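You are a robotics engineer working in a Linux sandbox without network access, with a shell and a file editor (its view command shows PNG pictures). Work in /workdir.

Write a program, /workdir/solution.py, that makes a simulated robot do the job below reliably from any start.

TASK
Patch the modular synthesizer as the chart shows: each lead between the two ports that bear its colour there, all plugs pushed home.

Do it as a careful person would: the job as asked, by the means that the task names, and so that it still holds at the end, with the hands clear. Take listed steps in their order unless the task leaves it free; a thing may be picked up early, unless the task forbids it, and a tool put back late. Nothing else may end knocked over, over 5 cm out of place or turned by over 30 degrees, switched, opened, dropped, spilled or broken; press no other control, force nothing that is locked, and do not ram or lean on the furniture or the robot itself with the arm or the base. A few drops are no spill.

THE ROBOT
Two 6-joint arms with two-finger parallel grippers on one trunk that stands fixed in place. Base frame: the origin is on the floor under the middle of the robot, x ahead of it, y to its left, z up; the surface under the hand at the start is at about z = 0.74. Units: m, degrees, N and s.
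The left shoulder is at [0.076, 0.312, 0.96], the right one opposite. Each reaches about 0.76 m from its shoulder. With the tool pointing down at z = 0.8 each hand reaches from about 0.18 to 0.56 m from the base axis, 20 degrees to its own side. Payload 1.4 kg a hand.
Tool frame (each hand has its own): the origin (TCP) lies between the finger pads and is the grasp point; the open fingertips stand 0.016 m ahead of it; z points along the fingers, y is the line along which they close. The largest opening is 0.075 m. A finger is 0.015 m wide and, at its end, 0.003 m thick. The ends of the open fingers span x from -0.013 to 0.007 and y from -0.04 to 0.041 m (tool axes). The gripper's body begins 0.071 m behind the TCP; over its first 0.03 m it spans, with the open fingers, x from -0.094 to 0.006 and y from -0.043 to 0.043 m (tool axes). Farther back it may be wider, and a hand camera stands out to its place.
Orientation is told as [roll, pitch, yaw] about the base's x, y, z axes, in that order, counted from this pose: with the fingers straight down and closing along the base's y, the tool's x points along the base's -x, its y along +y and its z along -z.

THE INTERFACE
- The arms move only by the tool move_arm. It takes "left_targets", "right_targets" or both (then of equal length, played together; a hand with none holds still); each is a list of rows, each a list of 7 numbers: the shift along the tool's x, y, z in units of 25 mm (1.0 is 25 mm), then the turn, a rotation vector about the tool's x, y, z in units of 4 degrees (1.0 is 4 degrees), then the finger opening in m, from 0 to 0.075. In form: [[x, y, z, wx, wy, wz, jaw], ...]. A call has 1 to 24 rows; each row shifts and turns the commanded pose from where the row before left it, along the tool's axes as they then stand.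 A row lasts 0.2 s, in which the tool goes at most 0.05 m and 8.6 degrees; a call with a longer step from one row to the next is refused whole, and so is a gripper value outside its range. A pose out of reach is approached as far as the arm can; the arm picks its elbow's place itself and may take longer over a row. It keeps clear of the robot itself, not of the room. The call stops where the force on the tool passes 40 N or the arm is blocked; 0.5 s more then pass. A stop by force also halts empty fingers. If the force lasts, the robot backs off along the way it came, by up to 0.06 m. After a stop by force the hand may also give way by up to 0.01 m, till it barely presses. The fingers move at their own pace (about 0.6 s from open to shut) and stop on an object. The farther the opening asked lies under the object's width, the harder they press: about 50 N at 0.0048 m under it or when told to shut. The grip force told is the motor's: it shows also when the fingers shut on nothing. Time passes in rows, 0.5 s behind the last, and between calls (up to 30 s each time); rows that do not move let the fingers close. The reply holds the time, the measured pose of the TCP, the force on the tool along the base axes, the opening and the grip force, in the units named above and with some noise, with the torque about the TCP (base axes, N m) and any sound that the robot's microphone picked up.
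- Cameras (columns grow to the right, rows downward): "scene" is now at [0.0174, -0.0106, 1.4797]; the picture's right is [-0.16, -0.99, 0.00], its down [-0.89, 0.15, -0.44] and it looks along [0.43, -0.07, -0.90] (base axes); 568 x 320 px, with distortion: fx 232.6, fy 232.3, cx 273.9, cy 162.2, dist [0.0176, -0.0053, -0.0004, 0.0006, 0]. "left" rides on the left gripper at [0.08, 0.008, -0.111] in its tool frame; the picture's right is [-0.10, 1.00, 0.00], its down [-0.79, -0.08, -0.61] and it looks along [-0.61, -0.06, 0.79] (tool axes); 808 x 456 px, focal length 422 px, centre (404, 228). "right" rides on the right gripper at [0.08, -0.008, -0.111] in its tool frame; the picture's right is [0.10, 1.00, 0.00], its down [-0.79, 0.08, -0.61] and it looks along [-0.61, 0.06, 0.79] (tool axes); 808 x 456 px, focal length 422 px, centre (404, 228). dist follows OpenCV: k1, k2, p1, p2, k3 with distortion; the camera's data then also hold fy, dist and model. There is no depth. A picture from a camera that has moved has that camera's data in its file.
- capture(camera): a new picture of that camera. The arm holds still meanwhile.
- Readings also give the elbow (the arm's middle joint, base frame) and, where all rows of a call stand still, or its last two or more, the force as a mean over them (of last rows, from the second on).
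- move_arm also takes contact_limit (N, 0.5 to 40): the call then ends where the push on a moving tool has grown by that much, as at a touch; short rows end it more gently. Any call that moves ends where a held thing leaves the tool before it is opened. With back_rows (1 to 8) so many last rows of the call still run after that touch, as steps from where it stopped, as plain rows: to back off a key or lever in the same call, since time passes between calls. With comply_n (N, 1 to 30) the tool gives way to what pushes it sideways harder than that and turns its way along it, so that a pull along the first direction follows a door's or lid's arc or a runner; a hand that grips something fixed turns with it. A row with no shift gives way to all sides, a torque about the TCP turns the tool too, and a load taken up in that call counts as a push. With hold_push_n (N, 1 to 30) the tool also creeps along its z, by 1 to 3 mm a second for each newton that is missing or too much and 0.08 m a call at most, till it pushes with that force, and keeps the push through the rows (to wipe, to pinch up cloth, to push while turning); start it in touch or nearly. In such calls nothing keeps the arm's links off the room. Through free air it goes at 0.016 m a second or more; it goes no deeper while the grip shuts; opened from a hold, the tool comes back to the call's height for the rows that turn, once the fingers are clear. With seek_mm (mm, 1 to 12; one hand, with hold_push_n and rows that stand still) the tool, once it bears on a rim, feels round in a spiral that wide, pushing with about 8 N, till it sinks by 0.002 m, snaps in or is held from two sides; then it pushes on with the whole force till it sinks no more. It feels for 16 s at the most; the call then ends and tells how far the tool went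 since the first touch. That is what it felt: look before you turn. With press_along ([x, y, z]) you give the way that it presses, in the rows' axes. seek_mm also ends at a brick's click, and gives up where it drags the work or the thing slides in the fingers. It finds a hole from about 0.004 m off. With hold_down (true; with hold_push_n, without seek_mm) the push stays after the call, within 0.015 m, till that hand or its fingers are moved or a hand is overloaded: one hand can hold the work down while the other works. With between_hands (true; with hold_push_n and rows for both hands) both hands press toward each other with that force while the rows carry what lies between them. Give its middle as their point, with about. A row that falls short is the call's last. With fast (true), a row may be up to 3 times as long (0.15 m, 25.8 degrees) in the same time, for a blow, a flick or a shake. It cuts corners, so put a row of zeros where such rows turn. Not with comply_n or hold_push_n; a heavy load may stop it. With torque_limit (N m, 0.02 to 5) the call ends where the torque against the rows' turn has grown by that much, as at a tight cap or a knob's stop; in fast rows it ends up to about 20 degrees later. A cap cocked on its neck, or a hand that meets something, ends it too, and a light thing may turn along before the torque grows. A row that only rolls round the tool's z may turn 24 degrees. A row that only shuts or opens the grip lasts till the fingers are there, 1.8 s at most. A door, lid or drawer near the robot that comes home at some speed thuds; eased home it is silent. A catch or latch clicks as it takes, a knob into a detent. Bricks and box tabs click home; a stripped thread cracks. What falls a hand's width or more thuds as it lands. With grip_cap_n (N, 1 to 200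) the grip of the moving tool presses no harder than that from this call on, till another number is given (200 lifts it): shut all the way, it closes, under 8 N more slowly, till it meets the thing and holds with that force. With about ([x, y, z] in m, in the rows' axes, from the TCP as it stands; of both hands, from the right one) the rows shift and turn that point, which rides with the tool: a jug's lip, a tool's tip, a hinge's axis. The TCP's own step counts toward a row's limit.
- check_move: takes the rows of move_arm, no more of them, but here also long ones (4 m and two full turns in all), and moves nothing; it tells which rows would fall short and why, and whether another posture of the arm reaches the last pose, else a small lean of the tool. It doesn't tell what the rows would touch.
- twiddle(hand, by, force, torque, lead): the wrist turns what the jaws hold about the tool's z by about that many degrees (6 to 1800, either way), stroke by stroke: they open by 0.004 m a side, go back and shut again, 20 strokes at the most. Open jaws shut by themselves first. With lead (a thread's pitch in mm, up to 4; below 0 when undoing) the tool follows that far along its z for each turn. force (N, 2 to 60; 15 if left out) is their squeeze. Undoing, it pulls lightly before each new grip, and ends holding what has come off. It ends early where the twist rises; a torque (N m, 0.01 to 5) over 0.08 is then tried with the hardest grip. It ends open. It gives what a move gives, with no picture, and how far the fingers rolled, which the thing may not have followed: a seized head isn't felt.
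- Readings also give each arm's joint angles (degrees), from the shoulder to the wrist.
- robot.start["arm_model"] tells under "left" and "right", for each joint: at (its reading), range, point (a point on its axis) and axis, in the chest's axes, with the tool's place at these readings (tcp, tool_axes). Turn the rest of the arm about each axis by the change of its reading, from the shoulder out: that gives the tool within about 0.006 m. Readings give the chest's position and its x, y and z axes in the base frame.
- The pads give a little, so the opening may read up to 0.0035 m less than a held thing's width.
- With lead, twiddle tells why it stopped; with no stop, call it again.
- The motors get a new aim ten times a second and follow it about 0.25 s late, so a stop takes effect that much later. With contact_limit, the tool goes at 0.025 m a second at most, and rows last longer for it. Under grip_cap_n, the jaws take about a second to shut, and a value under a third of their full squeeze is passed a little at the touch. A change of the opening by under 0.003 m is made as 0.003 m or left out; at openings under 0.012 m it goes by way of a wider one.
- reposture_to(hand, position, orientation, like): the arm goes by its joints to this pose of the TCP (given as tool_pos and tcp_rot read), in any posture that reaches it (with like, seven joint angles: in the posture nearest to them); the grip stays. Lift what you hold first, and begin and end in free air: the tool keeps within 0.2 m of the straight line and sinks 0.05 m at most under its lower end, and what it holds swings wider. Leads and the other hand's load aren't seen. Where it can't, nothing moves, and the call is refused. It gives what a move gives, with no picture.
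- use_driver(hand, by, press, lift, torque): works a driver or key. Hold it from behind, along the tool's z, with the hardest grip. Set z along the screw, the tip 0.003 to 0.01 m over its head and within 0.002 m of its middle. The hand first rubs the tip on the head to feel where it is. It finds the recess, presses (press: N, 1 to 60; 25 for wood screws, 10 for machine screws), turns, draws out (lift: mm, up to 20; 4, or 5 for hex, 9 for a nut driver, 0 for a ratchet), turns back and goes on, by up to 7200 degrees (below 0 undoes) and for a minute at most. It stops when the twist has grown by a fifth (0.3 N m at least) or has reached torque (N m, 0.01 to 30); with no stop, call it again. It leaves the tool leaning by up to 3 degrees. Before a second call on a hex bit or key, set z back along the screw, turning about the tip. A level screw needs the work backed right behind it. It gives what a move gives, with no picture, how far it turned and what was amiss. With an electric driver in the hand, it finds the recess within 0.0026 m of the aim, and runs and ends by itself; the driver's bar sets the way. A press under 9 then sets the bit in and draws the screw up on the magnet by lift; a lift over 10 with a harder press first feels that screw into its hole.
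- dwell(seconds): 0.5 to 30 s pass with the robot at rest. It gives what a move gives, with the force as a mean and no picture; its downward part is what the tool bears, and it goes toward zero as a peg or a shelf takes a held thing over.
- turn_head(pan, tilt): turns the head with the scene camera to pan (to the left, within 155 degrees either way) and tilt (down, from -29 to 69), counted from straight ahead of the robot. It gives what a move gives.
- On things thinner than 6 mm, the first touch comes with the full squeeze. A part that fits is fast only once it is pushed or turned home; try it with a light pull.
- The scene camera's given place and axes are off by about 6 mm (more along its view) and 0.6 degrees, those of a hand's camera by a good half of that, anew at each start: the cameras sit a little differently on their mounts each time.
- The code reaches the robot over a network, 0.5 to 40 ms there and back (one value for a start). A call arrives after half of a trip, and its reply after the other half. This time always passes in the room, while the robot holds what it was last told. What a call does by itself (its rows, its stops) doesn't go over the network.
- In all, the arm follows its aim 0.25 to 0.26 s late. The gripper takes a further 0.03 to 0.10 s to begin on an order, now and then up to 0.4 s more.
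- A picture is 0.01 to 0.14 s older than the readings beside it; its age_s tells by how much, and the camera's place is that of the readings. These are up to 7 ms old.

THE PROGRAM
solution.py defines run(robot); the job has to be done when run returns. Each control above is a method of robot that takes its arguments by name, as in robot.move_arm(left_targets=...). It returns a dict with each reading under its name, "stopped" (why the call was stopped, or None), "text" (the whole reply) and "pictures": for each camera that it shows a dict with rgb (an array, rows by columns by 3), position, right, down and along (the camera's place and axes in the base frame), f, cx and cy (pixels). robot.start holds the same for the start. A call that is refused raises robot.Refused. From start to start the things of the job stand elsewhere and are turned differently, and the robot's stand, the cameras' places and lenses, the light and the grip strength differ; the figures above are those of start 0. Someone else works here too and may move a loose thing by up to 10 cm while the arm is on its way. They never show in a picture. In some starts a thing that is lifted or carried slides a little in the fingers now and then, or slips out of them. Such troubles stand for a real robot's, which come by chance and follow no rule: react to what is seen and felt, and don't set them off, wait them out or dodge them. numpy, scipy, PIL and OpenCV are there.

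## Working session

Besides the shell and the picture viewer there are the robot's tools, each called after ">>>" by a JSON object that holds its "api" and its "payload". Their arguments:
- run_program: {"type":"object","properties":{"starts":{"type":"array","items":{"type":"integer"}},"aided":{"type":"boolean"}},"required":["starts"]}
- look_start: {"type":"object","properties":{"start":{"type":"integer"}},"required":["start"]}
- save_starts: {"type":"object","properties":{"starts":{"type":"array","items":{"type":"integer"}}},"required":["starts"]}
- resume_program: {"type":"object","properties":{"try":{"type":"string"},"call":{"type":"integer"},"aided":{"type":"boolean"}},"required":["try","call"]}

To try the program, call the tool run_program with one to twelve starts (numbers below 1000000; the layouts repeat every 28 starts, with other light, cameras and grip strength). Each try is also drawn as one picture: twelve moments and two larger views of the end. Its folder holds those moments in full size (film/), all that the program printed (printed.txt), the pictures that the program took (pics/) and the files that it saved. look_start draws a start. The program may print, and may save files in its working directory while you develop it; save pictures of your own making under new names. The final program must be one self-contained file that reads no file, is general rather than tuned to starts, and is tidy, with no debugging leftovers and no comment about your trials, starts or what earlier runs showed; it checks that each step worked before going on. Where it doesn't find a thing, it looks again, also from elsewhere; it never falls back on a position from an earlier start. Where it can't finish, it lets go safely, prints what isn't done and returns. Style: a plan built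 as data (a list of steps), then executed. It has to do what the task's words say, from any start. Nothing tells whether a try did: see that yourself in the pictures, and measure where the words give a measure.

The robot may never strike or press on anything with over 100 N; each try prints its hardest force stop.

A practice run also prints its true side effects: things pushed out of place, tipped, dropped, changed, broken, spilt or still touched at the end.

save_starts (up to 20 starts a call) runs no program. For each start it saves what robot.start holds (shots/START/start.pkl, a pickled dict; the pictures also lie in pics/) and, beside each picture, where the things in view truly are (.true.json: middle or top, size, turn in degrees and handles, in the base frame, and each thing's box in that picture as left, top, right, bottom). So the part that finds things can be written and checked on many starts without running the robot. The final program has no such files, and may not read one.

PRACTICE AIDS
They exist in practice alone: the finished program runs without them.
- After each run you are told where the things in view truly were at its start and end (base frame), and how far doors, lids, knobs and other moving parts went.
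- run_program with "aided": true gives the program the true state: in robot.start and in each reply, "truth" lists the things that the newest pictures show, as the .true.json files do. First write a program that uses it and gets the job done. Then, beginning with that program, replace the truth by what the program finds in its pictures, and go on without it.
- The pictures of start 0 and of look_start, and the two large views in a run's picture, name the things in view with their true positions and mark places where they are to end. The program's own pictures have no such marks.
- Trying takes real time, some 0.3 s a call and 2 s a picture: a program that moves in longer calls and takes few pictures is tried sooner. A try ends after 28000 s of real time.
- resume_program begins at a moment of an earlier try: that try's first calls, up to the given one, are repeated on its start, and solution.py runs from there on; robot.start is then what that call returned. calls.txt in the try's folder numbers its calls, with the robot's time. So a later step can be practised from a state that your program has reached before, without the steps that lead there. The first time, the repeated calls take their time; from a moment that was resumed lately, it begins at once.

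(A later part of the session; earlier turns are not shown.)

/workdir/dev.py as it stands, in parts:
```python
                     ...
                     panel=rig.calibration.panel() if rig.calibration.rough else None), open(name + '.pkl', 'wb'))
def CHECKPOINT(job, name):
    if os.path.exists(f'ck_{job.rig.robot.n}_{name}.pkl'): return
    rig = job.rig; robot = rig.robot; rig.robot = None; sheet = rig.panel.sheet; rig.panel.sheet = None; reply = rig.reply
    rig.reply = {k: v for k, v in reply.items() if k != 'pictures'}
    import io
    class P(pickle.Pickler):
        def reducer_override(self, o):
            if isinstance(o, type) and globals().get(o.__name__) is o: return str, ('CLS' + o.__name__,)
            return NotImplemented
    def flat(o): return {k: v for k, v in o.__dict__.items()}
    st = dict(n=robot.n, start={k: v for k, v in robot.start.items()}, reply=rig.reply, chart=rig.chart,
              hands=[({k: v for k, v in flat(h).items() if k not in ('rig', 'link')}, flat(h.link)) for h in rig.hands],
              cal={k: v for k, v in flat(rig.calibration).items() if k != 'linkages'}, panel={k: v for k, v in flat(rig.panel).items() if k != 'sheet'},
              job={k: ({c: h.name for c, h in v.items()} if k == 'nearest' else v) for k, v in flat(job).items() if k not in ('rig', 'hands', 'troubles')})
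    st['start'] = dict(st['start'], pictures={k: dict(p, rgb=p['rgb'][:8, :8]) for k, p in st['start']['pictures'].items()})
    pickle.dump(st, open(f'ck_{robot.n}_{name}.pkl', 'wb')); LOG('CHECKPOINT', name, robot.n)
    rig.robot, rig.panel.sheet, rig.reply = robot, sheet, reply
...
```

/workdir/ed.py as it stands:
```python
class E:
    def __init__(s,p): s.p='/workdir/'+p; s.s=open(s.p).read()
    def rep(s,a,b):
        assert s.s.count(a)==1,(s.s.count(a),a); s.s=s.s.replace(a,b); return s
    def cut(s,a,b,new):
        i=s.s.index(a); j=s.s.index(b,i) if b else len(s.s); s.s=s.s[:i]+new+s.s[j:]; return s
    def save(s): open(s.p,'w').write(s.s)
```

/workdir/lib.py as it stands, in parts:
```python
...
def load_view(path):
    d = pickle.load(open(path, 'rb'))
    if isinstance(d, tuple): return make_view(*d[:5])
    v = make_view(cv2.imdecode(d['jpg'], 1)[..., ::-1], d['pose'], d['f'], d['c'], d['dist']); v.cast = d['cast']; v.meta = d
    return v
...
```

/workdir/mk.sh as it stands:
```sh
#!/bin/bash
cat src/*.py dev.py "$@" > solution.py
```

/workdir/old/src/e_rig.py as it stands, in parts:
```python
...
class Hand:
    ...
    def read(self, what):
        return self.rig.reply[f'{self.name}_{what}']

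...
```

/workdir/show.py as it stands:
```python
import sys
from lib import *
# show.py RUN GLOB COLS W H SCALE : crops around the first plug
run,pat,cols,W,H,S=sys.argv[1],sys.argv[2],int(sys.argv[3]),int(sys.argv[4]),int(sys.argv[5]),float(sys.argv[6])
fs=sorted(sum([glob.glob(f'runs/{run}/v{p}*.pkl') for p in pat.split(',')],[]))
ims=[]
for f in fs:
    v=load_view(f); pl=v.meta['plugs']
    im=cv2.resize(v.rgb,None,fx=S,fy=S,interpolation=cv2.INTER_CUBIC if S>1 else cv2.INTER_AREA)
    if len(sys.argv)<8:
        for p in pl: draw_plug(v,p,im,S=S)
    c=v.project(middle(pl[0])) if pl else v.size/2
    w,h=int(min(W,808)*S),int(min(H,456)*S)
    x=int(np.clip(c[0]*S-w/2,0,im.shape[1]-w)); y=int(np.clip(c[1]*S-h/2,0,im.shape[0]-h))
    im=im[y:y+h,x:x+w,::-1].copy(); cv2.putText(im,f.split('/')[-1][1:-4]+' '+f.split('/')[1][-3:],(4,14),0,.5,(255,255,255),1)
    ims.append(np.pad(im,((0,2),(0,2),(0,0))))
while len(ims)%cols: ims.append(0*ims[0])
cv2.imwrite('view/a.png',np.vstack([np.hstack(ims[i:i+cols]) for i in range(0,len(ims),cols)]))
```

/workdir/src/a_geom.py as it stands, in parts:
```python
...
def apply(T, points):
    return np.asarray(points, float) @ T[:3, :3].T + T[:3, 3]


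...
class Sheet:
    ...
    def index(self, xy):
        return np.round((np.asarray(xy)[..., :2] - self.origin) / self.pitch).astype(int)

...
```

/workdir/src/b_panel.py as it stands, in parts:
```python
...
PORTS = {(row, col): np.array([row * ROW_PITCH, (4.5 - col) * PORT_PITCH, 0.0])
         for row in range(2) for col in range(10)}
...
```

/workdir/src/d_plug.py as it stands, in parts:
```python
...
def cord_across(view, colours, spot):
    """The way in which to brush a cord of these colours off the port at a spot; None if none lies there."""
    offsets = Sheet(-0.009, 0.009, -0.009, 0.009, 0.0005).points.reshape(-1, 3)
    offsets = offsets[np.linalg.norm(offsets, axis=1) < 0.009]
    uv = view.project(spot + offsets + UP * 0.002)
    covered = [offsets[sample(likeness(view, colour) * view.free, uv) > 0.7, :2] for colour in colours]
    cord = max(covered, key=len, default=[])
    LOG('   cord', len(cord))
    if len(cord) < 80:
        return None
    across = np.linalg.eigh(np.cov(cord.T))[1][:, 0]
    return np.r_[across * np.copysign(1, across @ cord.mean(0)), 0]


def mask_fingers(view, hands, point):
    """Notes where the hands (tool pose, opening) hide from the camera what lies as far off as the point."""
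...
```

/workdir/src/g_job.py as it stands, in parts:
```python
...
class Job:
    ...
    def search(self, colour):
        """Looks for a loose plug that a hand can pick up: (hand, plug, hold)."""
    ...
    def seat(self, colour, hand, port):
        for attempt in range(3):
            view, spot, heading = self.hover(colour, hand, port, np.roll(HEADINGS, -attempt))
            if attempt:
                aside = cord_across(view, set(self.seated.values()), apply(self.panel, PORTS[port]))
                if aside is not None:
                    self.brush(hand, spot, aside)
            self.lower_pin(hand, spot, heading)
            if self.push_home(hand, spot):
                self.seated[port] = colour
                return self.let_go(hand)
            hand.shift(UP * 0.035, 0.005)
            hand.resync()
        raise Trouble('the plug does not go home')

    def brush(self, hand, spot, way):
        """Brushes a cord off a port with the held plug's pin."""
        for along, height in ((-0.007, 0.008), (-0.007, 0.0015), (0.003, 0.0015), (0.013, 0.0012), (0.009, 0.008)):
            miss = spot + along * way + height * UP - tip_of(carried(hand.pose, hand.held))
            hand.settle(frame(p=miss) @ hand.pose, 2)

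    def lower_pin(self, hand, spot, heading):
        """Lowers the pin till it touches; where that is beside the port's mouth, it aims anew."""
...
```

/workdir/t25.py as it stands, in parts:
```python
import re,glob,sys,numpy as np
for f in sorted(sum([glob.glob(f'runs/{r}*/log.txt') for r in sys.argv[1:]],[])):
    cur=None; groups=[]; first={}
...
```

```bash
cd /workdir; cat > t26.py <<'E'
from lib import *
import re,sys
leads={'red': ((0, 0), (1, 2)), 'orange': ((1, 0), (0, 3)), 'yellow': ((0, 2), (1, 4)), 'green': ((0, 1), (1, 6)), 'blue': ((1, 5), (0, 7)), 'purple': ((0, 4), (1, 8)), 'white': ((0, 6), (1, 9))}
last=[0]
def LOG(*a): last[0]=a[1]
for d in sorted(sum([glob.glob(f'runs/{r}_*') for r in sys.argv[1:]],[])):
    lines=open(d+'/log.txt').read().split('\n'); out=[]
    for f in sorted(glob.glob(d+'/v*seat*.pkl')):
        m=re.search(r'v(\d+)_seat_(\w+)_(left|right)(\+?)',f)
        if (m[3]=='right')!=bool(m[4]): continue
        c=m[2]; v=load_view(f); port=leads[c][m[3]=='right']; spot=apply(v.meta['panel'],PORTS[port])
        mask_fingers(v,v.meta['tools'],spot)
        prev=list(leads)[:list(leads).index(c)]+([c] if m[3]=='right' else [])
        last[0]=0; cord_across(v,set(prev),spot)
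        i=next(k for k,l in enumerate(lines) if l.startswith(f'#{int(m[1])} '))
        res=''
        for l in lines[i+1:]:
            if 'CHECKPOINT' in l: break
            if l.startswith('   nose'): res+='*' if 'True' in l else '.' if 'False' in l else 't'
        if last[0]>40 or res.count('.')>1: out.append(f'{c}{m[3][0]} {last[0]} {res}')
    print(d[5:],' | '.join(out))
E
python t26.py 037 040 041
```

```text
   cord 0
   cord 0
   cord 0
   cord 0
   cord 0
   cord 0
   cord 0
   cord 0
   cord 0
   cord 0
   cord 0
   cord 0
   cord 0
   cord 257
037_start1 
   cord 0
   cord 0
   cord 0
   cord 206
   cord 184
   cord 244
   cord 260
   cord 306
   cord 367
   cord 268
   cord 0
   cord 0
   cord 0
   cord 0
   cord 0
   cord 0
   cord 0
   cord 0
   cord 0
   cord 0
   cord 0
   cord 366
037_start2 orangel 0 t......... | orangel 0 t........ | orangel 0 t........ | orangel 0 t......... | orangel 0 t......... | orangel 0 t....*
   cord 0
   cord 0
   cord 0
   cord 0
   cord 0
   cord 0
   cord 0
   cord 0
   cord 0
   cord 0
   cord 0
   cord 0
   cord 0
   cord 0
   cord 264
037_start3 
   cord 0
   cord 0
   cord 0
   cord 0
   cord 0
   cord 0
   cord 0
   cord 0
   cord 0
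   cord 0
   cord 0
   cord 0
   cord 0
   cord 231
037_start4 
   cord 0
   cord 0
   cord 0
   cord 0
   cord 0
   cord 0
   cord 0
   cord 0
   cord 0
   cord 0
   cord 0
   cord 0
   cord 0
   cord 260
037_start6 yellowl 0 t......*
   cord 0
   cord 0
   cord 0
   cord 0
   cord 0
   cord 0
   cord 0
   cord 0
   cord 0
   cord 0
   cord 0
   cord 0
   cord 0
   cord 0
   cord 0
   cord 0
   cord 240
037_start7 
   cord 0
   cord 0
   cord 0
   cord 0
   cord 0
   cord 0
   cord 0
   cord 0
   cord 0
   cord 0
   cord 0
   cord 0
   cord 0
   cord 253
040_start1009 
   cord 0
   cord 0
   cord 0
   cord 0
   cord 0
   cord 0
   cord 0
   cord 0
   cord 0
   cord 0
   cord 0
   cord 0
   cord 0
   cord 228
040_start1010 
   cord 0
   cord 0
   cord 0
   cord 0
   cord 0
   cord 0
   cord 0
   cord 0
   cord 0
   cord 0
   cord 0
   cord 0
   cord 0
   cord 0
   cord 0
   cord 260
040_start1011 purplel 0 t...* | purplel 0 t...*
   cord 0
   cord 0
   cord 0
   cord 0
   cord 0
   cord 0
   cord 0
   cord 0
   cord 0
   cord 0
   cord 0
   cord 0
   cord 0
   cord 227
040_start1012 
   cord 0
   cord 0
   cord 0
   cord 0
   cord 0
   cord 0
   cord 0
   cord 0
   cord 0
   cord 0
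   cord 0
   cord 0
   cord 0
   cord 269
040_start1014 
   cord 0
   cord 0
   cord 0
   cord 0
   cord 0
   cord 0
   cord 0
   cord 0
   cord 0
   cord 0
   cord 0
   cord 0
   cord 0
   cord 243
040_start1015 
   cord 0
   cord 0
   cord 0
   cord 0
   cord 0
   cord 0
   cord 0
   cord 0
   cord 0
   cord 0
   cord 0
   cord 0
   cord 0
   cord 252
   cord 0
   cord 0
041_start108024 
   cord 0
   cord 0
   cord 0
   cord 0
   cord 0
   cord 0
   cord 0
   cord 0
   cord 0
   cord 0
   cord 0
   cord 0
   cord 0
   cord 217
041_start20016 
   cord 0
   cord 0
   cord 0
   cord 0
   cord 0
   cord 0
   cord 0
   cord 0
   cord 0
   cord 0
   cord 0
   cord 0
   cord 0
   cord 187
041_start219025 
041_start31017 
   cord 0
   cord 0
   cord 0
   cord 0
041_start42018 
   cord 0
   cord 0
   cord 0
   cord 0
   cord 0
   cord 44
   cord 135
   cord 175
   cord 20
   cord 0
   cord 233
   cord 236
   cord 0
   cord 150
   cord 126
   cord 0
   cord 0
   cord 230
041_start53019 bluel 0 t........ | purplel 0 t........
   cord 0
   cord 0
   cord 0
   cord 0
   cord 0
   cord 0
   cord 0
   cord 0
   cord 0
   cord 0
   cord 0
   cord 0
   cord 0
   cord 240
041_start64020 
   cord 0
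   cord 0
   cord 0
   cord 0
   cord 0
   cord 0
   cord 0
   cord 0
   cord 0
   cord 0
   cord 0
   cord 0
   cord 0
   cord 251
041_start75021 
   cord 0
   cord 0
   cord 0
   cord 0
   cord 0
   cord 0
   cord 0
   cord 0
   cord 0
   cord 0
   cord 0
   cord 0
   cord 0
   cord 0
   cord 225
041_start86022 orangel 0 ttt.........
   cord 0
   cord 0
   cord 0
   cord 0
   cord 0
   cord 0
   cord 0
   cord 0
   cord 0
   cord 0
   cord 0
   cord 0
   cord 0
   cord 255
041_start97023 oranger 0 tt..*
```

```bash
cd /workdir; python - <<'E'
from ed import E
e=E('src/g_job.py')
e.cut('''            if attempt:
                aside''','''            self.lower_pin(hand, spot, heading)''','''            aside = cord_across(view, set(self.seated.values()) - {'white'}, apply(self.panel, PORTS[port]))
            if aside is not None:
                self.brush(hand, spot, aside)
''')
e.save()
e=E('src/d_plug.py')
e.rep("    LOG('   cord', len(cord))\n","    if len(cord) > 30: LOG('   cord', len(cord))\n")
e.save()
E
cat holds.py | head -30; ./mk.sh x1.py; python -c "import ast;ast.parse(open('solution.py').read())"
```

```text
import sys,re
for run in sys.argv[1:]:
    print('---',run)
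    L=[l.strip() for l in open(f'runs/{run}/log.txt')]
    out=""; nh=0
    for l in L:
        if l.startswith('======='): 
            if out: print(out[:330])
            out=l[8:11]+' '
        elif l.startswith('hanging'):
            nh+=1
        elif l.startswith("caught"): out+="h"*nh+"C"+"/".join("%.0f"%float(x) for x in re.findall(r"-?[\d.]+",l)[1:])+" "; nh=0
        elif l.startswith('hold'):
            m=re.match(r'hold (.)\w+ (\S+) \[[^\]]*\] (\S+) \[([^\]]*)\]',l); out+='%s%.0f/%s '%(m[1].upper(),float(m[3]),','.join('%.0f'%float(x) for x in m[4].split()))+('?' if float(m[2])<.45 else '')
        elif l.startswith('nose') and 'True' in l: out+='* '
        elif l.startswith('nose') and 'False' in l: out+='.'
        elif l.startswith('CHECKPOINT wall'): out+='W '
        elif l.startswith('TROUBLE'): out+='!! '
    print(out[:330])
```

>>> {"api": "run_program", "payload": {"starts": [31017,42018,53019,64020,300016,400001]}}

```text
start 31017: the program ran to its end; ended at 821 s after 674 calls; force stops 0; side effects: white patch a is still touched; white patch is still touched; picture: runs/044_start31017/film.png
truly, at the start (base frame, m): red patch lead middle [0.38, 0.246, 0.751]; red plug middle [0.357, 0.151, 0.754], turned 29.0 degrees; red plug middle [0.395, 0.149, 0.754], turned 87.0 degrees; orange patch lead middle [0.452, 0.244, 0.751]; orange plug middle [0.429, 0.148, 0.754], turned 36.0 degrees; orange plug middle [0.467, 0.146, 0.754], turned 159.0 degrees; yellow patch lead middle [0.406, -0.466, 0.751]; yellow plug middle [0.385, -0.37, 0.754], turned 93.0 degrees; yellow plug middle [0.423, -0.37, 0.754], turned 145.0 degrees; green patch lead middle [0.476, -0.465, 0.751]; green plug middle [0.455, -0.369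, 0.754], turned 166.0 degrees; green plug middle [0.493, -0.368, 0.754], turned 22.0 degrees; blue patch lead middle [0.308, 0.25, 0.751]; blue plug middle [0.285, 0.154, 0.754], turned 35.0 degrees; blue plug middle [0.323, 0.152, 0.754], turned 47.0 degrees; purple patch lead middle [0.266, -0.47, 0.751]
truly, at the end (base frame, m): red patch lead middle [0.406, 0.008, 0.809]; red plug middle [0.351, 0.027, 0.799], turned 158.0 degrees; red plug middle [0.386, -0.034, 0.799], turned 95.0 degrees; orange patch lead middle [0.393, -0.034, 0.818]; orange plug middle [0.387, 0.027, 0.799], turned 135.0 degrees; orange plug middle [0.349, -0.064, 0.799], turned 111.0 degrees; yellow patch lead middle [0.372, -0.097, 0.808]; yellow plug middle [0.385, -0.095, 0.799], turned 46.0 degrees; yellow plug middle [0.35, -0.034, 0.8], turned 144.0 degrees; green patch lead middle [0.401, -0.093, 0.824]; green plug middle [0.385, -0.156, 0.799], turned 33.0 degrees; green plug middle [0.35, -0.003, 0.799], turned 116.0 degrees; blue patch lead middle [0.417, -0.162, 0.835]; blue plug middle [0.348, -0.186, 0.799], turned 131.0 degrees; blue plug middle [0.385, -0.126, 0.805], turned 129.0 degrees; purple patch lead middle [0.415, -0.153, 0.838]

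start 42018: the program ran to its end; ended at 629 s after 482 calls; force stops 0; side effects: none; picture: runs/044_start42018/film.png
truly, at the start (base frame, m): red patch lead middle [0.371, 0.319, 0.751]; red plug middle [0.345, 0.224, 0.754], turned 27.0 degrees; red plug middle [0.382, 0.221, 0.754], turned 85.0 degrees; orange patch lead middle [0.443, 0.313, 0.751]; orange plug middle [0.416, 0.218, 0.754], turned 34.0 degrees; orange plug middle [0.454, 0.215, 0.754], turned 157.0 degrees; yellow patch lead middle [0.403, -0.438, 0.751]; yellow plug middle [0.386, -0.341, 0.754], turned 90.0 degrees; yellow plug middle [0.424, -0.342, 0.754], turned 142.0 degrees; green patch lead middle [0.473, -0.44, 0.751]; green plug middle [0.456, -0.343, 0.754], turned 163.0 degrees; green plug middle [0.494, -0.344, 0.754], turned 20.0 degrees; blue patch lead middle [0.3, 0.325, 0.751]; blue plug middle [0.273, 0.23, 0.754], turned 33.0 degrees; blue plug middle [0.311, 0.227, 0.754], turned 45.0 degrees; purple patch lead middle [0.263, -0.435, 0.751]
truly, at the end (base frame, m): red patch lead middle [0.446, 0.078, 0.813]; red plug middle [0.412, 0.026, 0.799], turned 94.0 degrees; orange patch lead middle [0.439, 0.032, 0.818]; orange plug middle [0.422, 0.086, 0.799], turned 135.0 degrees; orange plug middle [0.372, 0.002, 0.799], turned 94.0 degrees; yellow patch lead middle [0.43, -0.017, 0.825]; yellow plug middle [0.402, -0.034, 0.799], turned 44.0 degrees; yellow plug middle [0.377, 0.032, 0.799], turned 87.0 degrees; green patch lead middle [0.408, -0.033, 0.826]; green plug middle [0.392, -0.094, 0.799], turned 44.0 degrees; green plug middle [0.382, 0.062, 0.799], turned 87.0 degrees; blue patch lead middle [0.426, -0.099, 0.827]; blue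 plug middle [0.352, -0.119, 0.799], turned 113.0 degrees; blue plug middle [0.397, -0.064, 0.799], turned 136.0 degrees; purple patch lead middle [0.425, -0.089, 0.835]; purple plug middle [0.367, -0.028, 0.799], turned 66.0 degrees

start 53019: the program ran to its end; ended at 667 s after 527 calls; force stops 0; side effects: none; picture: runs/044_start53019/film.png
truly, at the start (base frame, m): red patch lead middle [0.315, 0.354, 0.751]; red plug middle [0.296, 0.258, 0.754], turned 31.0 degrees; red plug middle [0.334, 0.258, 0.754], turned 90.0 degrees; orange patch lead middle [0.387, 0.355, 0.751]; orange plug middle [0.368, 0.258, 0.754], turned 38.0 degrees; orange plug middle [0.406, 0.258, 0.754], turned 161.0 degrees; yellow patch lead middle [0.342, -0.362, 0.751]; yellow plug middle [0.33, -0.265, 0.754], turned 88.0 degrees; yellow plug middle [0.368, -0.267, 0.754], turned 139.0 degrees; green patch lead middle [0.412, -0.367, 0.751]; green plug middle [0.4, -0.269, 0.754], turned 160.0 degrees; green plug middle [0.438, -0.272, 0.754], turned 17.0 degrees; blue patch lead middle [0.243, 0.355, 0.751]; blue plug middle [0.224, 0.258, 0.754], turned 38.0 degrees; blue plug middle [0.262, 0.258, 0.754], turned 50.0 degrees; purple patch lead middle [0.203, -0.353, 0.751]
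truly, at the end (base frame, m): red patch lead middle [0.326, 0.131, 0.814]; red plug middle [0.303, 0.078, 0.799], turned 146.0 degrees; red plug middle [0.26, 0.134, 0.799], turned 112.0 degrees; orange patch lead middle [0.31, 0.078, 0.82]; orange plug middle [0.296, 0.139, 0.799], turned 121.0 degrees; orange plug middle [0.271, 0.044, 0.799], turned 123.0 degrees; yellow patch lead middle [0.298, 0.016, 0.815]; yellow plug middle [0.31, 0.018, 0.799], turned 60.0 degrees; yellow plug middle [0.267, 0.074, 0.799], turned 60.0 degrees; green patch lead middle [0.299, 0.021, 0.825]; green plug middle [0.317, -0.043, 0.799], turned 48.0 degrees; green plug middle [0.264, 0.104, 0.8], turned 58.0 degrees; blue patch lead middle [0.351, -0.041, 0.838]; blue plug middle [0.285, -0.078, 0.799], turned 143.0 degrees; blue plug middle [0.314, -0.013, 0.799], turned 155.0 degrees; purple patch lead middle [0.344, -0.039, 0.844]

start 64020: the program ran to its end; ended at 613 s after 469 calls; force stops 1, the hardest at 40 N; side effects: none; picture: runs/044_start64020/film.png
truly, at the start (base frame, m): red patch lead middle [0.377, 0.319, 0.751]; red plug middle [0.355, 0.223, 0.754], turned 29.0 degrees; red plug middle [0.393, 0.222, 0.754], turned 88.0 degrees; orange patch lead middle [0.449, 0.317, 0.751]; orange plug middle [0.427, 0.221, 0.754], turned 36.0 degrees; orange plug middle [0.465, 0.22, 0.754], turned 159.0 degrees; yellow patch lead middle [0.387, -0.409, 0.751]; yellow plug middle [0.362, -0.314, 0.754], turned 95.0 degrees; yellow plug middle [0.4, -0.311, 0.754], turned 147.0 degrees; green patch lead middle [0.457, -0.405, 0.751]; green plug middle [0.432, -0.309, 0.754], turned 168.0 degrees; green plug middle [0.47, -0.307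, 0.754], turned 25.0 degrees; blue patch lead middle [0.306, 0.322, 0.751]; blue plug middle [0.283, 0.226, 0.754], turned 36.0 degrees; blue plug middle [0.321, 0.225, 0.754], turned 48.0 degrees; purple patch lead middle [0.247, -0.417, 0.751]
truly, at the end (base frame, m): red patch lead middle [0.421, 0.058, 0.806]; red plug middle [0.371, 0.089, 0.799], turned 137.0 degrees; red plug middle [0.402, 0.025, 0.799], turned 95.0 degrees; orange patch lead middle [0.428, 0.032, 0.817]; orange plug middle [0.407, 0.086, 0.799], turned 135.0 degrees; orange plug middle [0.363, -0.002, 0.799], turned 94.0 degrees; yellow patch lead middle [0.417, -0.023, 0.823]; yellow plug middle [0.396, -0.036, 0.799], turned 47.0 degrees; yellow plug middle [0.366, 0.028, 0.799], turned 85.0 degrees; green patch lead middle [0.407, -0.034, 0.838]; green plug middle [0.391, -0.097, 0.799], turned 45.0 degrees; green plug middle [0.368, 0.058, 0.799], turned 86.0 degrees; blue patch lead middle [0.426, -0.103, 0.833]; blue plug middle [0.353, -0.124, 0.799], turned 111.0 degrees; blue plug middle [0.394, -0.066, 0.799], turned 135.0 degrees; purple patch lead middle [0.422, -0.09, 0.843]

start 300016: the program ran to its end; ended at 608 s after 457 calls; force stops 0; side effects: none; picture: runs/044_start300016/film.png
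truly, at the start (base frame, m): red patch lead middle [0.336, 0.326, 0.751]; red plug middle [0.346, 0.228, 0.754], turned 48.0 degrees; red plug middle [0.383, 0.24, 0.754], turned 107.0 degrees; orange patch lead middle [0.405, 0.348, 0.751]; orange plug middle [0.415, 0.25, 0.754], turned 55.0 degrees; orange plug middle [0.451, 0.261, 0.754], turned 178.0 degrees; yellow patch lead middle [0.403, -0.414, 0.751]; yellow plug middle [0.391, -0.316, 0.754], turned 87.0 degrees; yellow plug middle [0.429, -0.319, 0.754], turned 139.0 degrees; green patch lead middle [0.473, -0.419, 0.751]; green plug middle [0.461, -0.321, 0.754], turned 160.0 degrees; green plug middle [0.499, -0.324, 0.754], turned 17.0 degrees; blue patch lead middle [0.267, 0.306, 0.751]; blue plug middle [0.277, 0.207, 0.754], turned 55.0 degrees; blue plug middle [0.314, 0.219, 0.754], turned 67.0 degrees; purple patch lead middle [0.263, -0.404, 0.751]
truly, at the end (base frame, m): red patch lead middle [0.431, 0.064, 0.815]; red plug middle [0.379, 0.094, 0.799], turned 125.0 degrees; red plug middle [0.41, 0.03, 0.799], turned 94.0 degrees; orange patch lead middle [0.441, 0.041, 0.827]; orange plug middle [0.372, 0.002, 0.799], turned 127.0 degrees; orange plug middle [0.415, 0.09, 0.799], turned 136.0 degrees; yellow patch lead middle [0.424, -0.019, 0.824]; yellow plug middle [0.405, -0.031, 0.799], turned 44.0 degrees; yellow plug middle [0.374, 0.033, 0.799], turned 86.0 degrees; green patch lead middle [0.411, -0.029, 0.827]; green plug middle [0.4, -0.092, 0.799], turned 46.0 degrees; green plug middle [0.377, 0.063, 0.799], turned 84.0 degrees; blue patch lead middle [0.433, -0.097, 0.83]; blue plug middle [0.361, -0.119, 0.799], turned 130.0 degrees; blue plug middle [0.402, -0.061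, 0.799], turned 135.0 degrees; purple patch lead middle [0.43, -0.087, 0.841]

start 400001: the program ran to its end; ended at 568 s after 461 calls; force stops 1, the hardest at 40 N; side effects: green patch a is still touched; green patch b is still touched; green patch is still touched; picture: runs/044_start400001/film.png
truly, at the start (base frame, m): red patch lead middle [0.38, 0.246, 0.751]; red plug middle [0.357, 0.151, 0.754], turned 29.0 degrees; red plug middle [0.395, 0.149, 0.754], turned 87.0 degrees; orange patch lead middle [0.452, 0.244, 0.751]; orange plug middle [0.429, 0.148, 0.754], turned 36.0 degrees; orange plug middle [0.467, 0.146, 0.754], turned 159.0 degrees; yellow patch lead middle [0.406, -0.466, 0.751]; yellow plug middle [0.385, -0.37, 0.754], turned 93.0 degrees; yellow plug middle [0.423, -0.37, 0.754], turned 145.0 degrees; green patch lead middle [0.476, -0.465, 0.751]; green plug middle [0.455, -0.369, 0.754], turned 166.0 degrees; green plug middle [0.493, -0.368, 0.754], turned 22.0 degrees; blue patch lead middle [0.308, 0.25, 0.751]; blue plug middle [0.285, 0.154, 0.754], turned 35.0 degrees; blue plug middle [0.323, 0.152, 0.754], turned 47.0 degrees; purple patch lead middle [0.266, -0.47, 0.751]
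truly, at the end (base frame, m): red patch lead middle [0.404, 0.004, 0.82]; red plug middle [0.351, 0.027, 0.799], turned 147.0 degrees; red plug middle [0.386, -0.034, 0.799], turned 96.0 degrees; orange patch lead middle [0.331, 0.119, 0.765]; orange plug middle [0.338, 0.132, 0.757], turned 95.0 degrees; orange plug middle [0.346, 0.202, 0.755], turned -122.0 degrees; yellow patch lead middle [0.406, -0.083, 0.823]; yellow plug middle [0.385, -0.095, 0.799], turned 48.0 degrees; yellow plug middle [0.35, -0.034, 0.799], turned 88.0 degrees; green patch lead middle [0.433, 0.231, 1.145]; green plug middle [0.51, 0.265, 1.011], turned -44.0 degrees; green plug middle [0.353, 0.153, 1.211], turned -175.0 degrees; blue patch lead middle [0.308, 0.25, 0.751]; blue plug middle [0.282, 0.154, 0.755], turned 20.0 degrees; blue plug middle [0.32, 0.152, 0.754], turned 175.0 degrees; purple patch lead middle [0.266, -0.47, 0.751]
Could not patch the orange lead: the hanging plug is not to be seen.
```

```bash
cd /workdir; for d in runs/044_start31017 runs/044_start400001; do echo "-- $d"; grep '=======\|TROUBLE\|pop\|thud\|out of reach\|PANEL MOVED\|faults' $d/log.txt | cut -c1-170 | uniq -c | tail -n +5| head -34; done; python holds.py 044_start31017 044_start400001 | grep -v '^fin\|^gau\|^rea\|^... $' | cut -c1-260
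```

```text
-- runs/044_start31017
      1 ======= red
      1    PANEL MOVED [ 0.3604 -0.1194  0.7932]
      1 ======= orange
      1    PANEL MOVED [ 0.3617 -0.12    0.7932]
      1 ======= yellow
      1    PANEL MOVED [ 0.3649 -0.1225  0.7968]
      1    PANEL MOVED [ 0.3589 -0.1159  0.7882]
      1 TROUBLE the hanging plug does not keep still
      3 TROUBLE the hanging plug is not to be seen
      1 ======= green
      1 TROUBLE the hanging plug does not keep still
      1 TROUBLE the hanging plug is not to be seen
      1 ======= blue
      1 ======= purple
      1    PANEL MOVED [ 0.3636 -0.1214  0.7947]
      1    PANEL MOVED [ 0.3587 -0.1167  0.7879]
      1 ======= white
      1    PANEL MOVED [ 0.3639 -0.1225  0.7952]
      1    PANEL MOVED [ 0.3591 -0.1166  0.7879]
      1    PANEL MOVED [ 0.366  -0.1227  0.7964]
      1    PANEL MOVED [ 0.3587 -0.1166  0.7878]
      6 TROUBLE the hanging plug is not to be seen
-- runs/044_start400001
      1 ======= red
      1    PANEL MOVED [ 0.3589 -0.12    0.7926]
      1 ======= orange
      1    PANEL MOVED [ 0.363  -0.1226  0.7957]
      1    PANEL MOVED [ 0.3577 -0.1168  0.7883]
      1 TROUBLE the plugs cannot be got into a good hold
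      1    PANEL MOVED [ 0.3642 -0.1235  0.7962]
      1    PANEL MOVED [ 0.3576 -0.1164  0.7879]
      6 TROUBLE the hanging plug is not to be seen
      1 ======= yellow
      1 ======= green
      1    PANEL MOVED [ 0.3625 -0.1228  0.7945]
      1    PANEL MOVED [ 0.3581 -0.1173  0.7879]
      3 TROUBLE the hanging plug is not to be seen
      1 #456 move_arm t=562.6  R 6 [0.4823, 0.261, 0.9984] F[-3.9, -5.2, -1.0] w0.0399/0.1  ['right hand out of reach, approached as far as the arm can: row 1 (row 1: the arm wou
      1 TROUBLE the hanging plug does not keep still
      1 #460 move_arm t=567.4  R 8 [0.4825, 0.2615, 0.9982] F[-1.5, -1.4, 0.7] w0.0747/0.0  ['right hand out of reach, approached as far as the arm can: row 1 (row 1: the arm wou
      1 #461 move_arm t=568.1  R 6 [0.4825, 0.2615, 0.9981] F[-1.0, -1.6, 0.2] w0.0747/0.1  ['right hand out of reach, approached as far as the arm can: row 1 (row 1: the arm wou
      1 TROUBLE a move was stopped or fell short
--- 044_start31017
red hhhC61/13/-4 hC62/16/-3 L56/14,1 R60/16,-3 W L23/13,0 R30/14,-1 L24/14,2 * R29/14,-1 * 
ora hhhhC65/14/3 L56/13,1 R62/14,0 W L29/14,0 R28/13,0 L27/14,2 * R29/14,1 * 
yel hhhC62/14/-3 L62/14,-1 R56/13,1 W L30/9,-7 R24/10,-3 !! !! hhhhhhhhhhhhhhhhC69/18/-4 L28/10,-12 R25/14,2 !! !! hhhhhC44/15/-2 L32/11,-8 R26/14,2 L33/11,-9 * R26/14,2 * 
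gre hhhC63/14/-2 L62/15,-1 R57/15,1 W L30/9,-6 R22/8,-7 ?!! !! hhhhhhhhhhhhhhhhhhhhhC50/16/1 L29/14,-3 R25/16,2 L29/14,-4 * R25/16,2 * 
blu hhhC62/15/-4 L57/15,1 R66/14,-1 W L21/15,1 R26/13,0 L23/16,2 * R26/13,0 * 
pur hhhhC62/16/-5 L66/16,-3 R56/15,0 W L26/14,-7 R29/11,4 ?L22/13,-3 * R29/15,1 * 
whi hhhhC62/16/1 L64/16,3 R56/15,1 W L27/16,1 ?R29/14,-1 ?hhhC46/15/-1 L45/16,2 R29/15,1 W L24/18,-6 ?R25/10,-7 ?!! !! !! !! !! !! 
--- 044_start400001
red hhhC64/15/-2 L56/15,1 R61/15,-3 W L20/15,1 R30/13,-1 L20/16,2 * R32/13,-1 * 
ora hhhC66/14/-2 L56/13,1 R61/14,-3 W L22/8,-5 ?R24/10,-4 hhhC76/13/2 hC73/15/-0 L79/15,-0 R30/12,0 hhhC63/16/-1 L64/15,1 R30/12,0 W L22/8,-8 ?R29/9,-6 hhhC49/16/-4 L46/16,-4 R31/12,0 W L22/10,-7 ?R28/9,-6 hhhC48/15/-4 L45/15,-4 R32/12,0 W L19/9,-8 ?R28/9,-6 h
yel hhhhhhhhhhC66/15/-4 L61/14,-0 R57/14,-0 W L24/13,1 R26/13,1 L28/13,2 * R27/14,1 * 
gre hhhhC62/16/-5 L61/16,-2 R58/14,-0 W L30/16,-4 R24/10,-4 !! !! !! !! !! 
```

```bash
cd /workdir; sed -n '/gauge the right/,/read the chart/p' runs/044_start400001/log.txt | grep 'panel\|cast' | tr '\n' ';'; echo; awk '/======= red/{f=1} f' runs/044_start400001/log.txt | grep 'panel\|PANEL\|hold\|short\|CHECKPOINT\|tip' | head -44 | cut -c1-120
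```

```text
   panel right 20 [1.3 0.5];   panel right 25 [0.3 0.3];   panel right 41 [0.3 0.1];   panel right 44 [0.5 0.2];   panel right 35 [0.9 0.7];cast [0.05790339 0.11187534] 5;   panel left 44 [2.7 1.1];   panel left 24 [0.8 0.4];   panel left 37 [1.  0.5];   panel left 42 [1.3 0.6];   panel left 35 [1.1 0.7];cast [0.00717555 0.0594743 ] 5;
CHECKPOINT picked 38
CHECKPOINT taken 51
   panel left 40 [1.4 0.4]
   panel right 35 [0.7 0.3]
   hold left 0.74 [ 7.8 -0.3 21.5] 55.8 [15.1  1.2] tilt 44.1 
   hold right 0.68 [11.1 -0.4 16.5] 61.1 [15.4 -3.3] tilt 49.3 
CHECKPOINT wall 56
   short [-1.5  7.7]
   short [-1.6  3.7]
   short [-1.7  0.3]
   PANEL MOVED [ 0.3589 -0.12    0.7926]
   panel left 42 [1.4 0.5]
   panel right 37 [2.2 0.4]
   hold left 0.8 [-0.1 -0.3 27. ] 19.9 [15.4  1.4] tilt 8.5 
   hold right 0.64 [ 3.5 -0.4 23. ] 30.5 [13.3 -0.8] tilt 18.8 
CHECKPOINT turned 64
CHECKPOINT over 65
   panel left 35 [0.9 0.4]
   panel right 29 [1.1 0.3]
   hold left 0.71 [-0.9 -0.2 27.9] 19.7 [16.1  2.4] tilt 0.6 
   tip - port [ 2.5 -1.2 15. ] [ 0.01 -0.01 -1.  ]
#73 move_arm t=104.6 {'hold_push_n': 24, 'about': [-0.0008886875120968753, -0.00024862612058798925, 0.027935335456047136
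CHECKPOINT seated 76
CHECKPOINT over 77
   panel left 25 [0.9 0.2]
   panel right 16 [0.8 0.3]
   hold right 0.63 [ 3.5 -0.3 22.9] 31.8 [13.3 -0.6] tilt 1.9 
   tip - port [-0.3 -5.8 11.9] [-0.02 -0.02 -1.  ]
#86 move_arm t=124.9 {'hold_push_n': 24, 'seek_mm': 6} R 4 [0.3797, -0.0432, 0.8048] F[-2.4, -3.4, 4.0] w0.0099/53.0 sto
CHECKPOINT seated 89
CHECKPOINT done 89
CHECKPOINT picked 101
CHECKPOINT taken 113
   panel left 38 [1.5 0.2]
   panel right 34 [1.3 0.2]
   hold left 0.67 [ 6.3 -0.2 20.2] 56.1 [13.1  1.1] tilt 44.8 
   hold right 0.6 [10.1 -0.3 15.9] 60.7 [14.2 -3.4] tilt 48.9 
CHECKPOINT wall 118
   short [1.5 7.9]
   short [0.3 5.2]
   short [ 0.2 -0.8]
   PANEL MOVED [ 0.363  -0.1226  0.7957]
   panel left 39 [4.9 1. ]
   PANEL MOVED [ 0.3577 -0.1168  0.7883]
```

```bash
cd /workdir; awk '/CHECKPOINT wall 118/{f=1} f' runs/044_start400001/log.txt | head -26 | cut -c1-200; ls runs/044_start400001/pics | sed -n 1,6p; ls runs/044_start400001/v012*
```

```text
CHECKPOINT wall 118
#119 move_arm t=169.3 {'grip_cap_n': 3} L 1 [0.4802, 0.0333, 0.8022] F[1.3, -0.9, 0.4] w0.0105/6.3 R 1 [0.4863, -0.1543, 0.8026] F[-3.1, -1.4, -0.6] w0.0105/6.4  
#120 move_arm t=172.3 {'contact_limit': 25} L 12 [0.4598, 0.0354, 0.8086] F[7.2, -3.6, -1.6] w0.0108/5.8 R 12 [0.4654, -0.155, 0.8093] F[5.6, 1.2, -1.3] w0.0108/5.4  
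   short [1.5 7.9]
#121 move_arm t=173.0  L 1 [0.4586, 0.0354, 0.8087] F[6.3, -1.8, -0.2] w0.0108/5.5 R 1 [0.4627, -0.1552, 0.8097] F[5.6, 0.6, 0.8] w0.0108/5.1  
   short [0.3 5.2]
#122 move_arm t=173.8  L 1 [0.4585, 0.0354, 0.8087] F[5.3, -1.6, -0.6] w0.0105/5.3 R 1 [0.4567, -0.1547, 0.8094] F[4.6, 1.0, 0.1] w0.0108/5.2  
   short [ 0.2 -0.8]
#123 move_arm t=175.1 {'grip_cap_n': 200} L 1 [0.4563, 0.0356, 0.8098] F[2.4, 0.5, -0.2] w0.0099/53.4 R 1 [0.4555, -0.1547, 0.8092] F[1.9, -1.6, -1.4] w0.0099/53.1  
#124 move_arm t=177.3  L 8 [0.3466, 0.0418, 0.9022] F[2.5, -3.5, -0.1] w0.0099/52.8 R 8 [0.3474, -0.1618, 0.9046] F[2.6, 1.4, 0.2] w0.0099/53.4  
   arrived [[6.0, 1.5], [4.3, 1.2]]
#125 capture left
#126 capture right
   PANEL MOVED [ 0.363  -0.1226  0.7957]
   panel left 39 [4.9 1. ]
   PANEL MOVED [ 0.3577 -0.1168  0.7883]
   panel right 37 [0.3 0.1]
   hold left 0.431 [ 3.6  0.2 17.4] 22.3 [ 7.8 -5. ] tilt 11.1 
   hold right 0.5 [ 3.5 -0.6 19.2] 23.8 [ 9.6 -3.9] tilt 12.6 
#127 move_arm t=183.1  L 17 [0.3536, -0.1841, 0.948] F[0.8, -0.3, 0.8] w0.0099/52.6 R 17 [0.35, -0.1444, 1.2128] F[0.8, -0.4, -0.6] w0.0099/52.9  
   arrived [[3.0, 1.1], [6.4, 0.9]]
#128 move_arm t=184.1  L 1 [0.3536, -0.1841, 0.9478] F[-1.2, 1.5, 0.5] w0.0399/0.1  
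#129 move_arm t=185.2  L 3 [0.314, -0.1151, 0.945] F[2.6, -3.4, 0.0] w0.0399/0.0  
   arrived [[7.7, 1.0]]
   travel 0.054 [1]
#130 move_arm t=186.2  L 2 [0.2966, -0.1032, 0.9557] F[1.7, -2.6, 0.4] w0.0747/0.1  
000_left.json
000_left.png
000_right.json
000_right.png
000_scene.json
000_scene.png
runs/044_start400001/v0126_after_orange_left+.pkl
runs/044_start400001/v0126_after_orange_left.pkl
runs/044_start400001/v0126_after_orange_right+.pkl
runs/044_start400001/v0126_after_orange_right.pkl
```

```bash
cd /workdir; grep -n 'TROUBLE' runs/044_start400001/log.txt | cut -c1-60 | head -3;  awk '/TROUBLE the plugs cannot/{f=1} f' runs/044_start400001/log.txt | grep -v 'arrived\|travel\|panel\|CHECKP' | head -42 | cut -c1-150; ls runs/044_start400001/v02*hang* | tail -12 | tr '\n' ' '
```

```text
542:TROUBLE the plugs cannot be got into a good hold
584:TROUBLE the hanging plug is not to be seen
596:TROUBLE the hanging plug is not to be seen
TROUBLE the plugs cannot be got into a good hold
#239 move_arm t=317.7 {'grip_cap_n': 200} L 1 [0.351, 0.039, 0.9801] F[-0.5, 0.9, 0.0] w0.0096/53.0  
#240 move_arm t=318.4 {'grip_cap_n': 200} R 1 [0.3473, -0.158, 0.9781] F[-0.3, -0.2, 0.2] w0.0099/53.2  
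#241 move_arm t=319.2  L 1 [0.3512, 0.0392, 0.9799] F[-0.7, 1.3, -0.8] w0.0096/53.1 R 1 [0.3473, -0.158, 0.9781] F[0.7, -0.3, 0.1] w0.0099/52.7  
#242 move_arm t=320.4  L 3 [0.3479, 0.0403, 0.9065] F[-1.0, -0.2, 2.0] w0.0096/53.3 R 3 [0.3456, -0.1606, 0.9075] F[0.0, 0.8, 1.3] w0.0099/52.9  
#243 capture left
#244 capture right
   hold left 0.72 [ 8.2 -0.4 19.5] 43.4 [13.8 -3.7] tilt 31.3 
   hold right 0.65 [ 2.4 -0.3 22.5] 31.6 [12.3  0.1] tilt 19.6 
#245 move_arm t=324.0  L 8 [0.4795, 0.034, 0.8058] F[-5.1, 4.7, -0.2] w0.0096/52.9 R 8 [0.4736, -0.1548, 0.8097] F[-1.5, -0.2, 1.8] w0.0099/52.6  
#246 move_arm t=325.2 {'grip_cap_n': 3} L 1 [0.4807, 0.0326, 0.8058] F[-4.5, 3.6, 1.1] w0.0105/6.7  
#247 move_arm t=327.6 {'contact_limit': 25} L 9 [0.4626, 0.0349, 0.8077] F[6.6, -2.8, -0.4] w0.0108/5.5  
   short [0.7]
#248 move_arm t=328.9 {'grip_cap_n': 200} L 1 [0.4625, 0.0351, 0.8075] F[2.1, -0.1, -1.0] w0.0096/53.1  
#249 move_arm t=331.1  L 8 [0.348, 0.0421, 0.9037] F[0.0, -0.6, -2.4] w0.0096/53.6 R 8 [0.3485, -0.1618, 0.9048] F[3.3, 1.9, 0.9] w0.0099/53.4  
#250 capture left
#251 capture right
   PANEL MOVED [ 0.3642 -0.1235  0.7962]
   PANEL MOVED [ 0.3576 -0.1164  0.7879]
   hold left 0.39 [ 5.2  0.2 19.8] 25.7 [11.  -4.9] tilt 14.4 
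   hold right 0.53 [ 5.7 -0.6 16.7] 28.7 [ 8.8 -6.2] tilt 16.9 
#252 move_arm t=336.9  L 17 [0.3488, 0.1597, 1.1956] F[0.9, 0.3, 2.6] w0.0096/52.8 R 17 [0.3416, 0.1954, 0.9568] F[-1.9, -5.3, -0.4] w0.0099/52.9  
#253 move_arm t=338.2  R 1 [0.342, 0.195, 0.9572] F[-1.3, 0.3, 0.0] w0.0399/0.1  
#254 move_arm t=339.4  R 3 [0.3026, 0.1283, 0.9545] F[1.5, 4.4, 0.6] w0.0399/0.0  
#255 move_arm t=340.6  R 3 [0.2608, 0.1328, 0.9579] F[2.3, 3.2, -0.2] w0.0747/0.0  
#256 capture right
   hanging 0.19 [ 0.7 -7.   4.7] [-0.04 -0.01 -1.  ] [-30.2  -5.2  82.8] 
#257 move_arm t=342.1  R 1 [0.2607, 0.1328, 0.9578] F[0.5, 3.5, -0.5] w0.0747/0.0  
TROUBLE the hanging plug is not to be seen
#258 move_arm t=342.9 {'grip_cap_n': 200} L 1 [0.3487, 0.1595, 1.1959] F[0.5, 0.7, -0.9] w0.0096/53.0  
#259 move_arm t=343.6 {'grip_cap_n': 200} R 1 [0.2607, 0.1327, 0.9578] F[1.6, 1.6, -0.3] w0.0747/0.0  
#260 move_arm t=344.4  L 1 [0.3504, 0.1609, 1.1957] F[-1.1, -0.4, -2.3] w0.0096/53.0 R 1 [0.2607, 0.1327, 0.9578] F[1.0, 2.6, -1.0] w0.0747/0.0  
#261 move_arm t=345.7  R 4 [0.3077, 0.1106, 0.9614] F[1.7, 1.6, -1.4] w0.0747/0.0  
#262 capture right
   hanging 0.21 [  2.6 -29.6  -8.7] [-0.07 -0.02 -1.  ] [-2.  -9.1 69.1] 
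#263 move_arm t=347.0  R 1 [0.3079, 0.1106, 0.9615] F[0.8, 2.4, -0.5] w0.0747/0.0  
TROUBLE the hanging plug is not to be seen
#264 move_arm t=347.7 {'grip_cap_n': 200} L 1 [0.3505, 0.161, 1.1958] F[-2.0, -0.3, -1.6] w0.0096/53.0  
#265 move_arm t=348.5 {'grip_cap_n': 200} R 1 [0.3079, 0.1106, 0.9616] F[0.6, 0.5, -1.5] w0.0747/0.0  
#266 move_arm t=349.3  L 1 [0.3504, 0.1599, 1.1961] F[-1.5, 0.5, -2.0] w0.0096/53.2 R 1 [0.3079, 0.1106, 0.9617] F[0.3, 0.3, -0.3] w0.0747/0.0  
#267 move_arm t=350.2  R 2 [0.282, 0.1202, 0.9609] F[1.1, 2.5, -1.0] w0.0747/0.1  
#268 capture right
runs/044_start400001/v0204_hang_orange.pkl runs/044_start400001/v0206_hang_orange.pkl runs/044_start400001/v0208_hang_orange.pkl runs/044_start400001/v0230_hang_orange.pkl runs/044_start400001/v0232_hang_orange.pkl runs/044_start400001/v0234_hang_orange.pkl runs/044_start400001/v0256_hang_orange.pkl runs/044_start400001/v0262_hang_orange.pkl runs/044_start400001/v0268_hang_orange.pkl runs/044_start400001/v0274_hang_orange.pkl runs/044_start400001/v0280_hang_orange.pkl runs/044_start400001/v0286_hang_orange.pkl 
```

```bash
cd /workdir; python show.py 044_start400001 '0256*,0262*,0268*' 3 808 456 0.62; cp view/a.png view/b.png; ls runs/044_start31017/v*hang_white* | tail -6 | tr '\n' ' '; ls runs/044_start400001/v*hang_green* | tr '\n' ' '; python show.py 044_start31017 "$(ls runs/044_start31017/v*hang_white* | tail -6 | head -3 | sed 's/.*\/v//; s/.pkl//' | paste -sd,)" 3 808 456 0.62; python -c "
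import cv2,numpy as np
cv2.imwrite('/workdir/view/a.png',np.vstack([cv2.imread('/workdir/view/b.png'),cv2.imread('/workdir/view/a.png')]))"
```

```text
runs/044_start31017/v0651_hang_white.pkl runs/044_start31017/v0657_hang_white.pkl runs/044_start31017/v0663_hang_white.pkl runs/044_start31017/v0665_hang_white.pkl runs/044_start31017/v0667_hang_white.pkl runs/044_start31017/v0673_hang_white.pkl runs/044_start400001/v0375_hang_green.pkl runs/044_start400001/v0377_hang_green.pkl runs/044_start400001/v0379_hang_green.pkl runs/044_start400001/v0381_hang_green.pkl runs/044_start400001/v0402_hang_green.pkl runs/044_start400001/v0404_hang_green.pkl runs/044_start400001/v0406_hang_green.pkl runs/044_start400001/v0408_hang_green.pkl runs/044_start400001/v0410_hang_green.pkl runs/044_start400001/v0412_hang_green.pkl runs/044_start400001/v0414_hang_green.pkl runs/044_start400001/v0416_hang_green.pkl runs/044_start400001/v0418_hang_green.pkl runs/044_start400001/v0424_hang_green.pkl runs/044_start400001/v0430_hang_green.pkl runs/044_start400001/v0436_hang_green.pkl runs/044_start400001/v0438_hang_green.pkl runs/044_start400001/v0440_hang_green.pkl runs/044_start400001/v0442_hang_green.pkl runs/044_start400001/v0444_hang_green.pkl runs/044_start400001/v0446_hang_green.pkl runs/044_start400001/v0448_hang_green.pkl runs/044_start400001/v0450_hang_green.pkl runs/044_start400001/v0452_hang_green.pkl runs/044_start400001/v0454_hang_green.pkl 
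```

View /workdir/view/a.png

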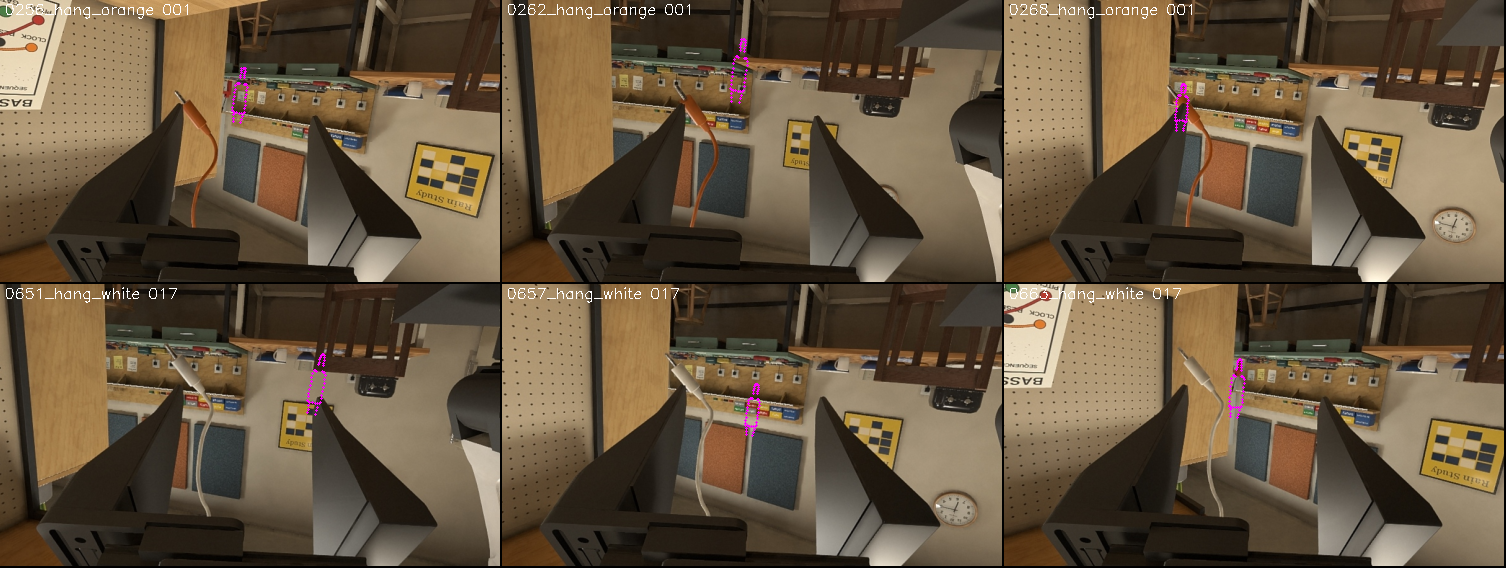

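```bash
cd /workdir; awk '/======= green/{f=1} f' runs/044_start400001/log.txt | grep 'hanging\|TROUBLE' | tail -n +5 | cut -c1-100 | head -14; python show.py 044_start400001 '0402*,0404*,0406*,0408*,0412*,0418*,0436*,0440*,0450*' 3 808 456 0.62
```

```text
   hanging 0.53 [ 47.8 -17.3  17.7] [ 0.23 -0.5  -0.84] [-43.6 -45.7  94.8] 
   hanging 0.53 [54.6 -7.9 18.6] [ 0.29 -0.41 -0.86] [-25.7  -2.6  52.4] 
   hanging 0.49 [63.9  1.1 17.7] [ 0.31 -0.29 -0.9 ] [-1.9 -1.6 16.3] 
   hanging 0.5 [71.6  2.4 17.7] [ 0.16 -0.44 -0.88] [ 1.9 -4.  10.7] 
   hanging 0.55 [87.6  5.5 18.3] [ 0.31 -0.33 -0.89] [ 2.4 -8.2 13.5] 
   hanging 0.54 [99.4 10.4 20.1] [ 0.27 -0.37 -0.89] [-0.7 -7.  13.4] 
   hanging 0.53 [111.9  15.6  23.3] [ 0.27 -0.31 -0.91] [-1.6 -6.6 12.9] 
   hanging 0.52 [126.1  15.3  26.9] [ 0.3  -0.34 -0.89] [ 1.4 -9.5 10.6] 
   hanging 0.29 [141.1  23.7  32.3] [ 0.22  0.09 -0.97] [ -0.7 -12.   13. ] 
TROUBLE the hanging plug is not to be seen
   hanging 0.4 [ 53.4 -29.3  14.8] [ 0.26 -0.4  -0.88] [-41.1 -54.3  98.3] 
TROUBLE the hanging plug is not to be seen
   hanging 0.21 [58.4 -8.  17.9] [ 0.16 -0.23 -0.96] [-44.6 -54.6  92.7] 
TROUBLE the hanging plug is not to be seen
```

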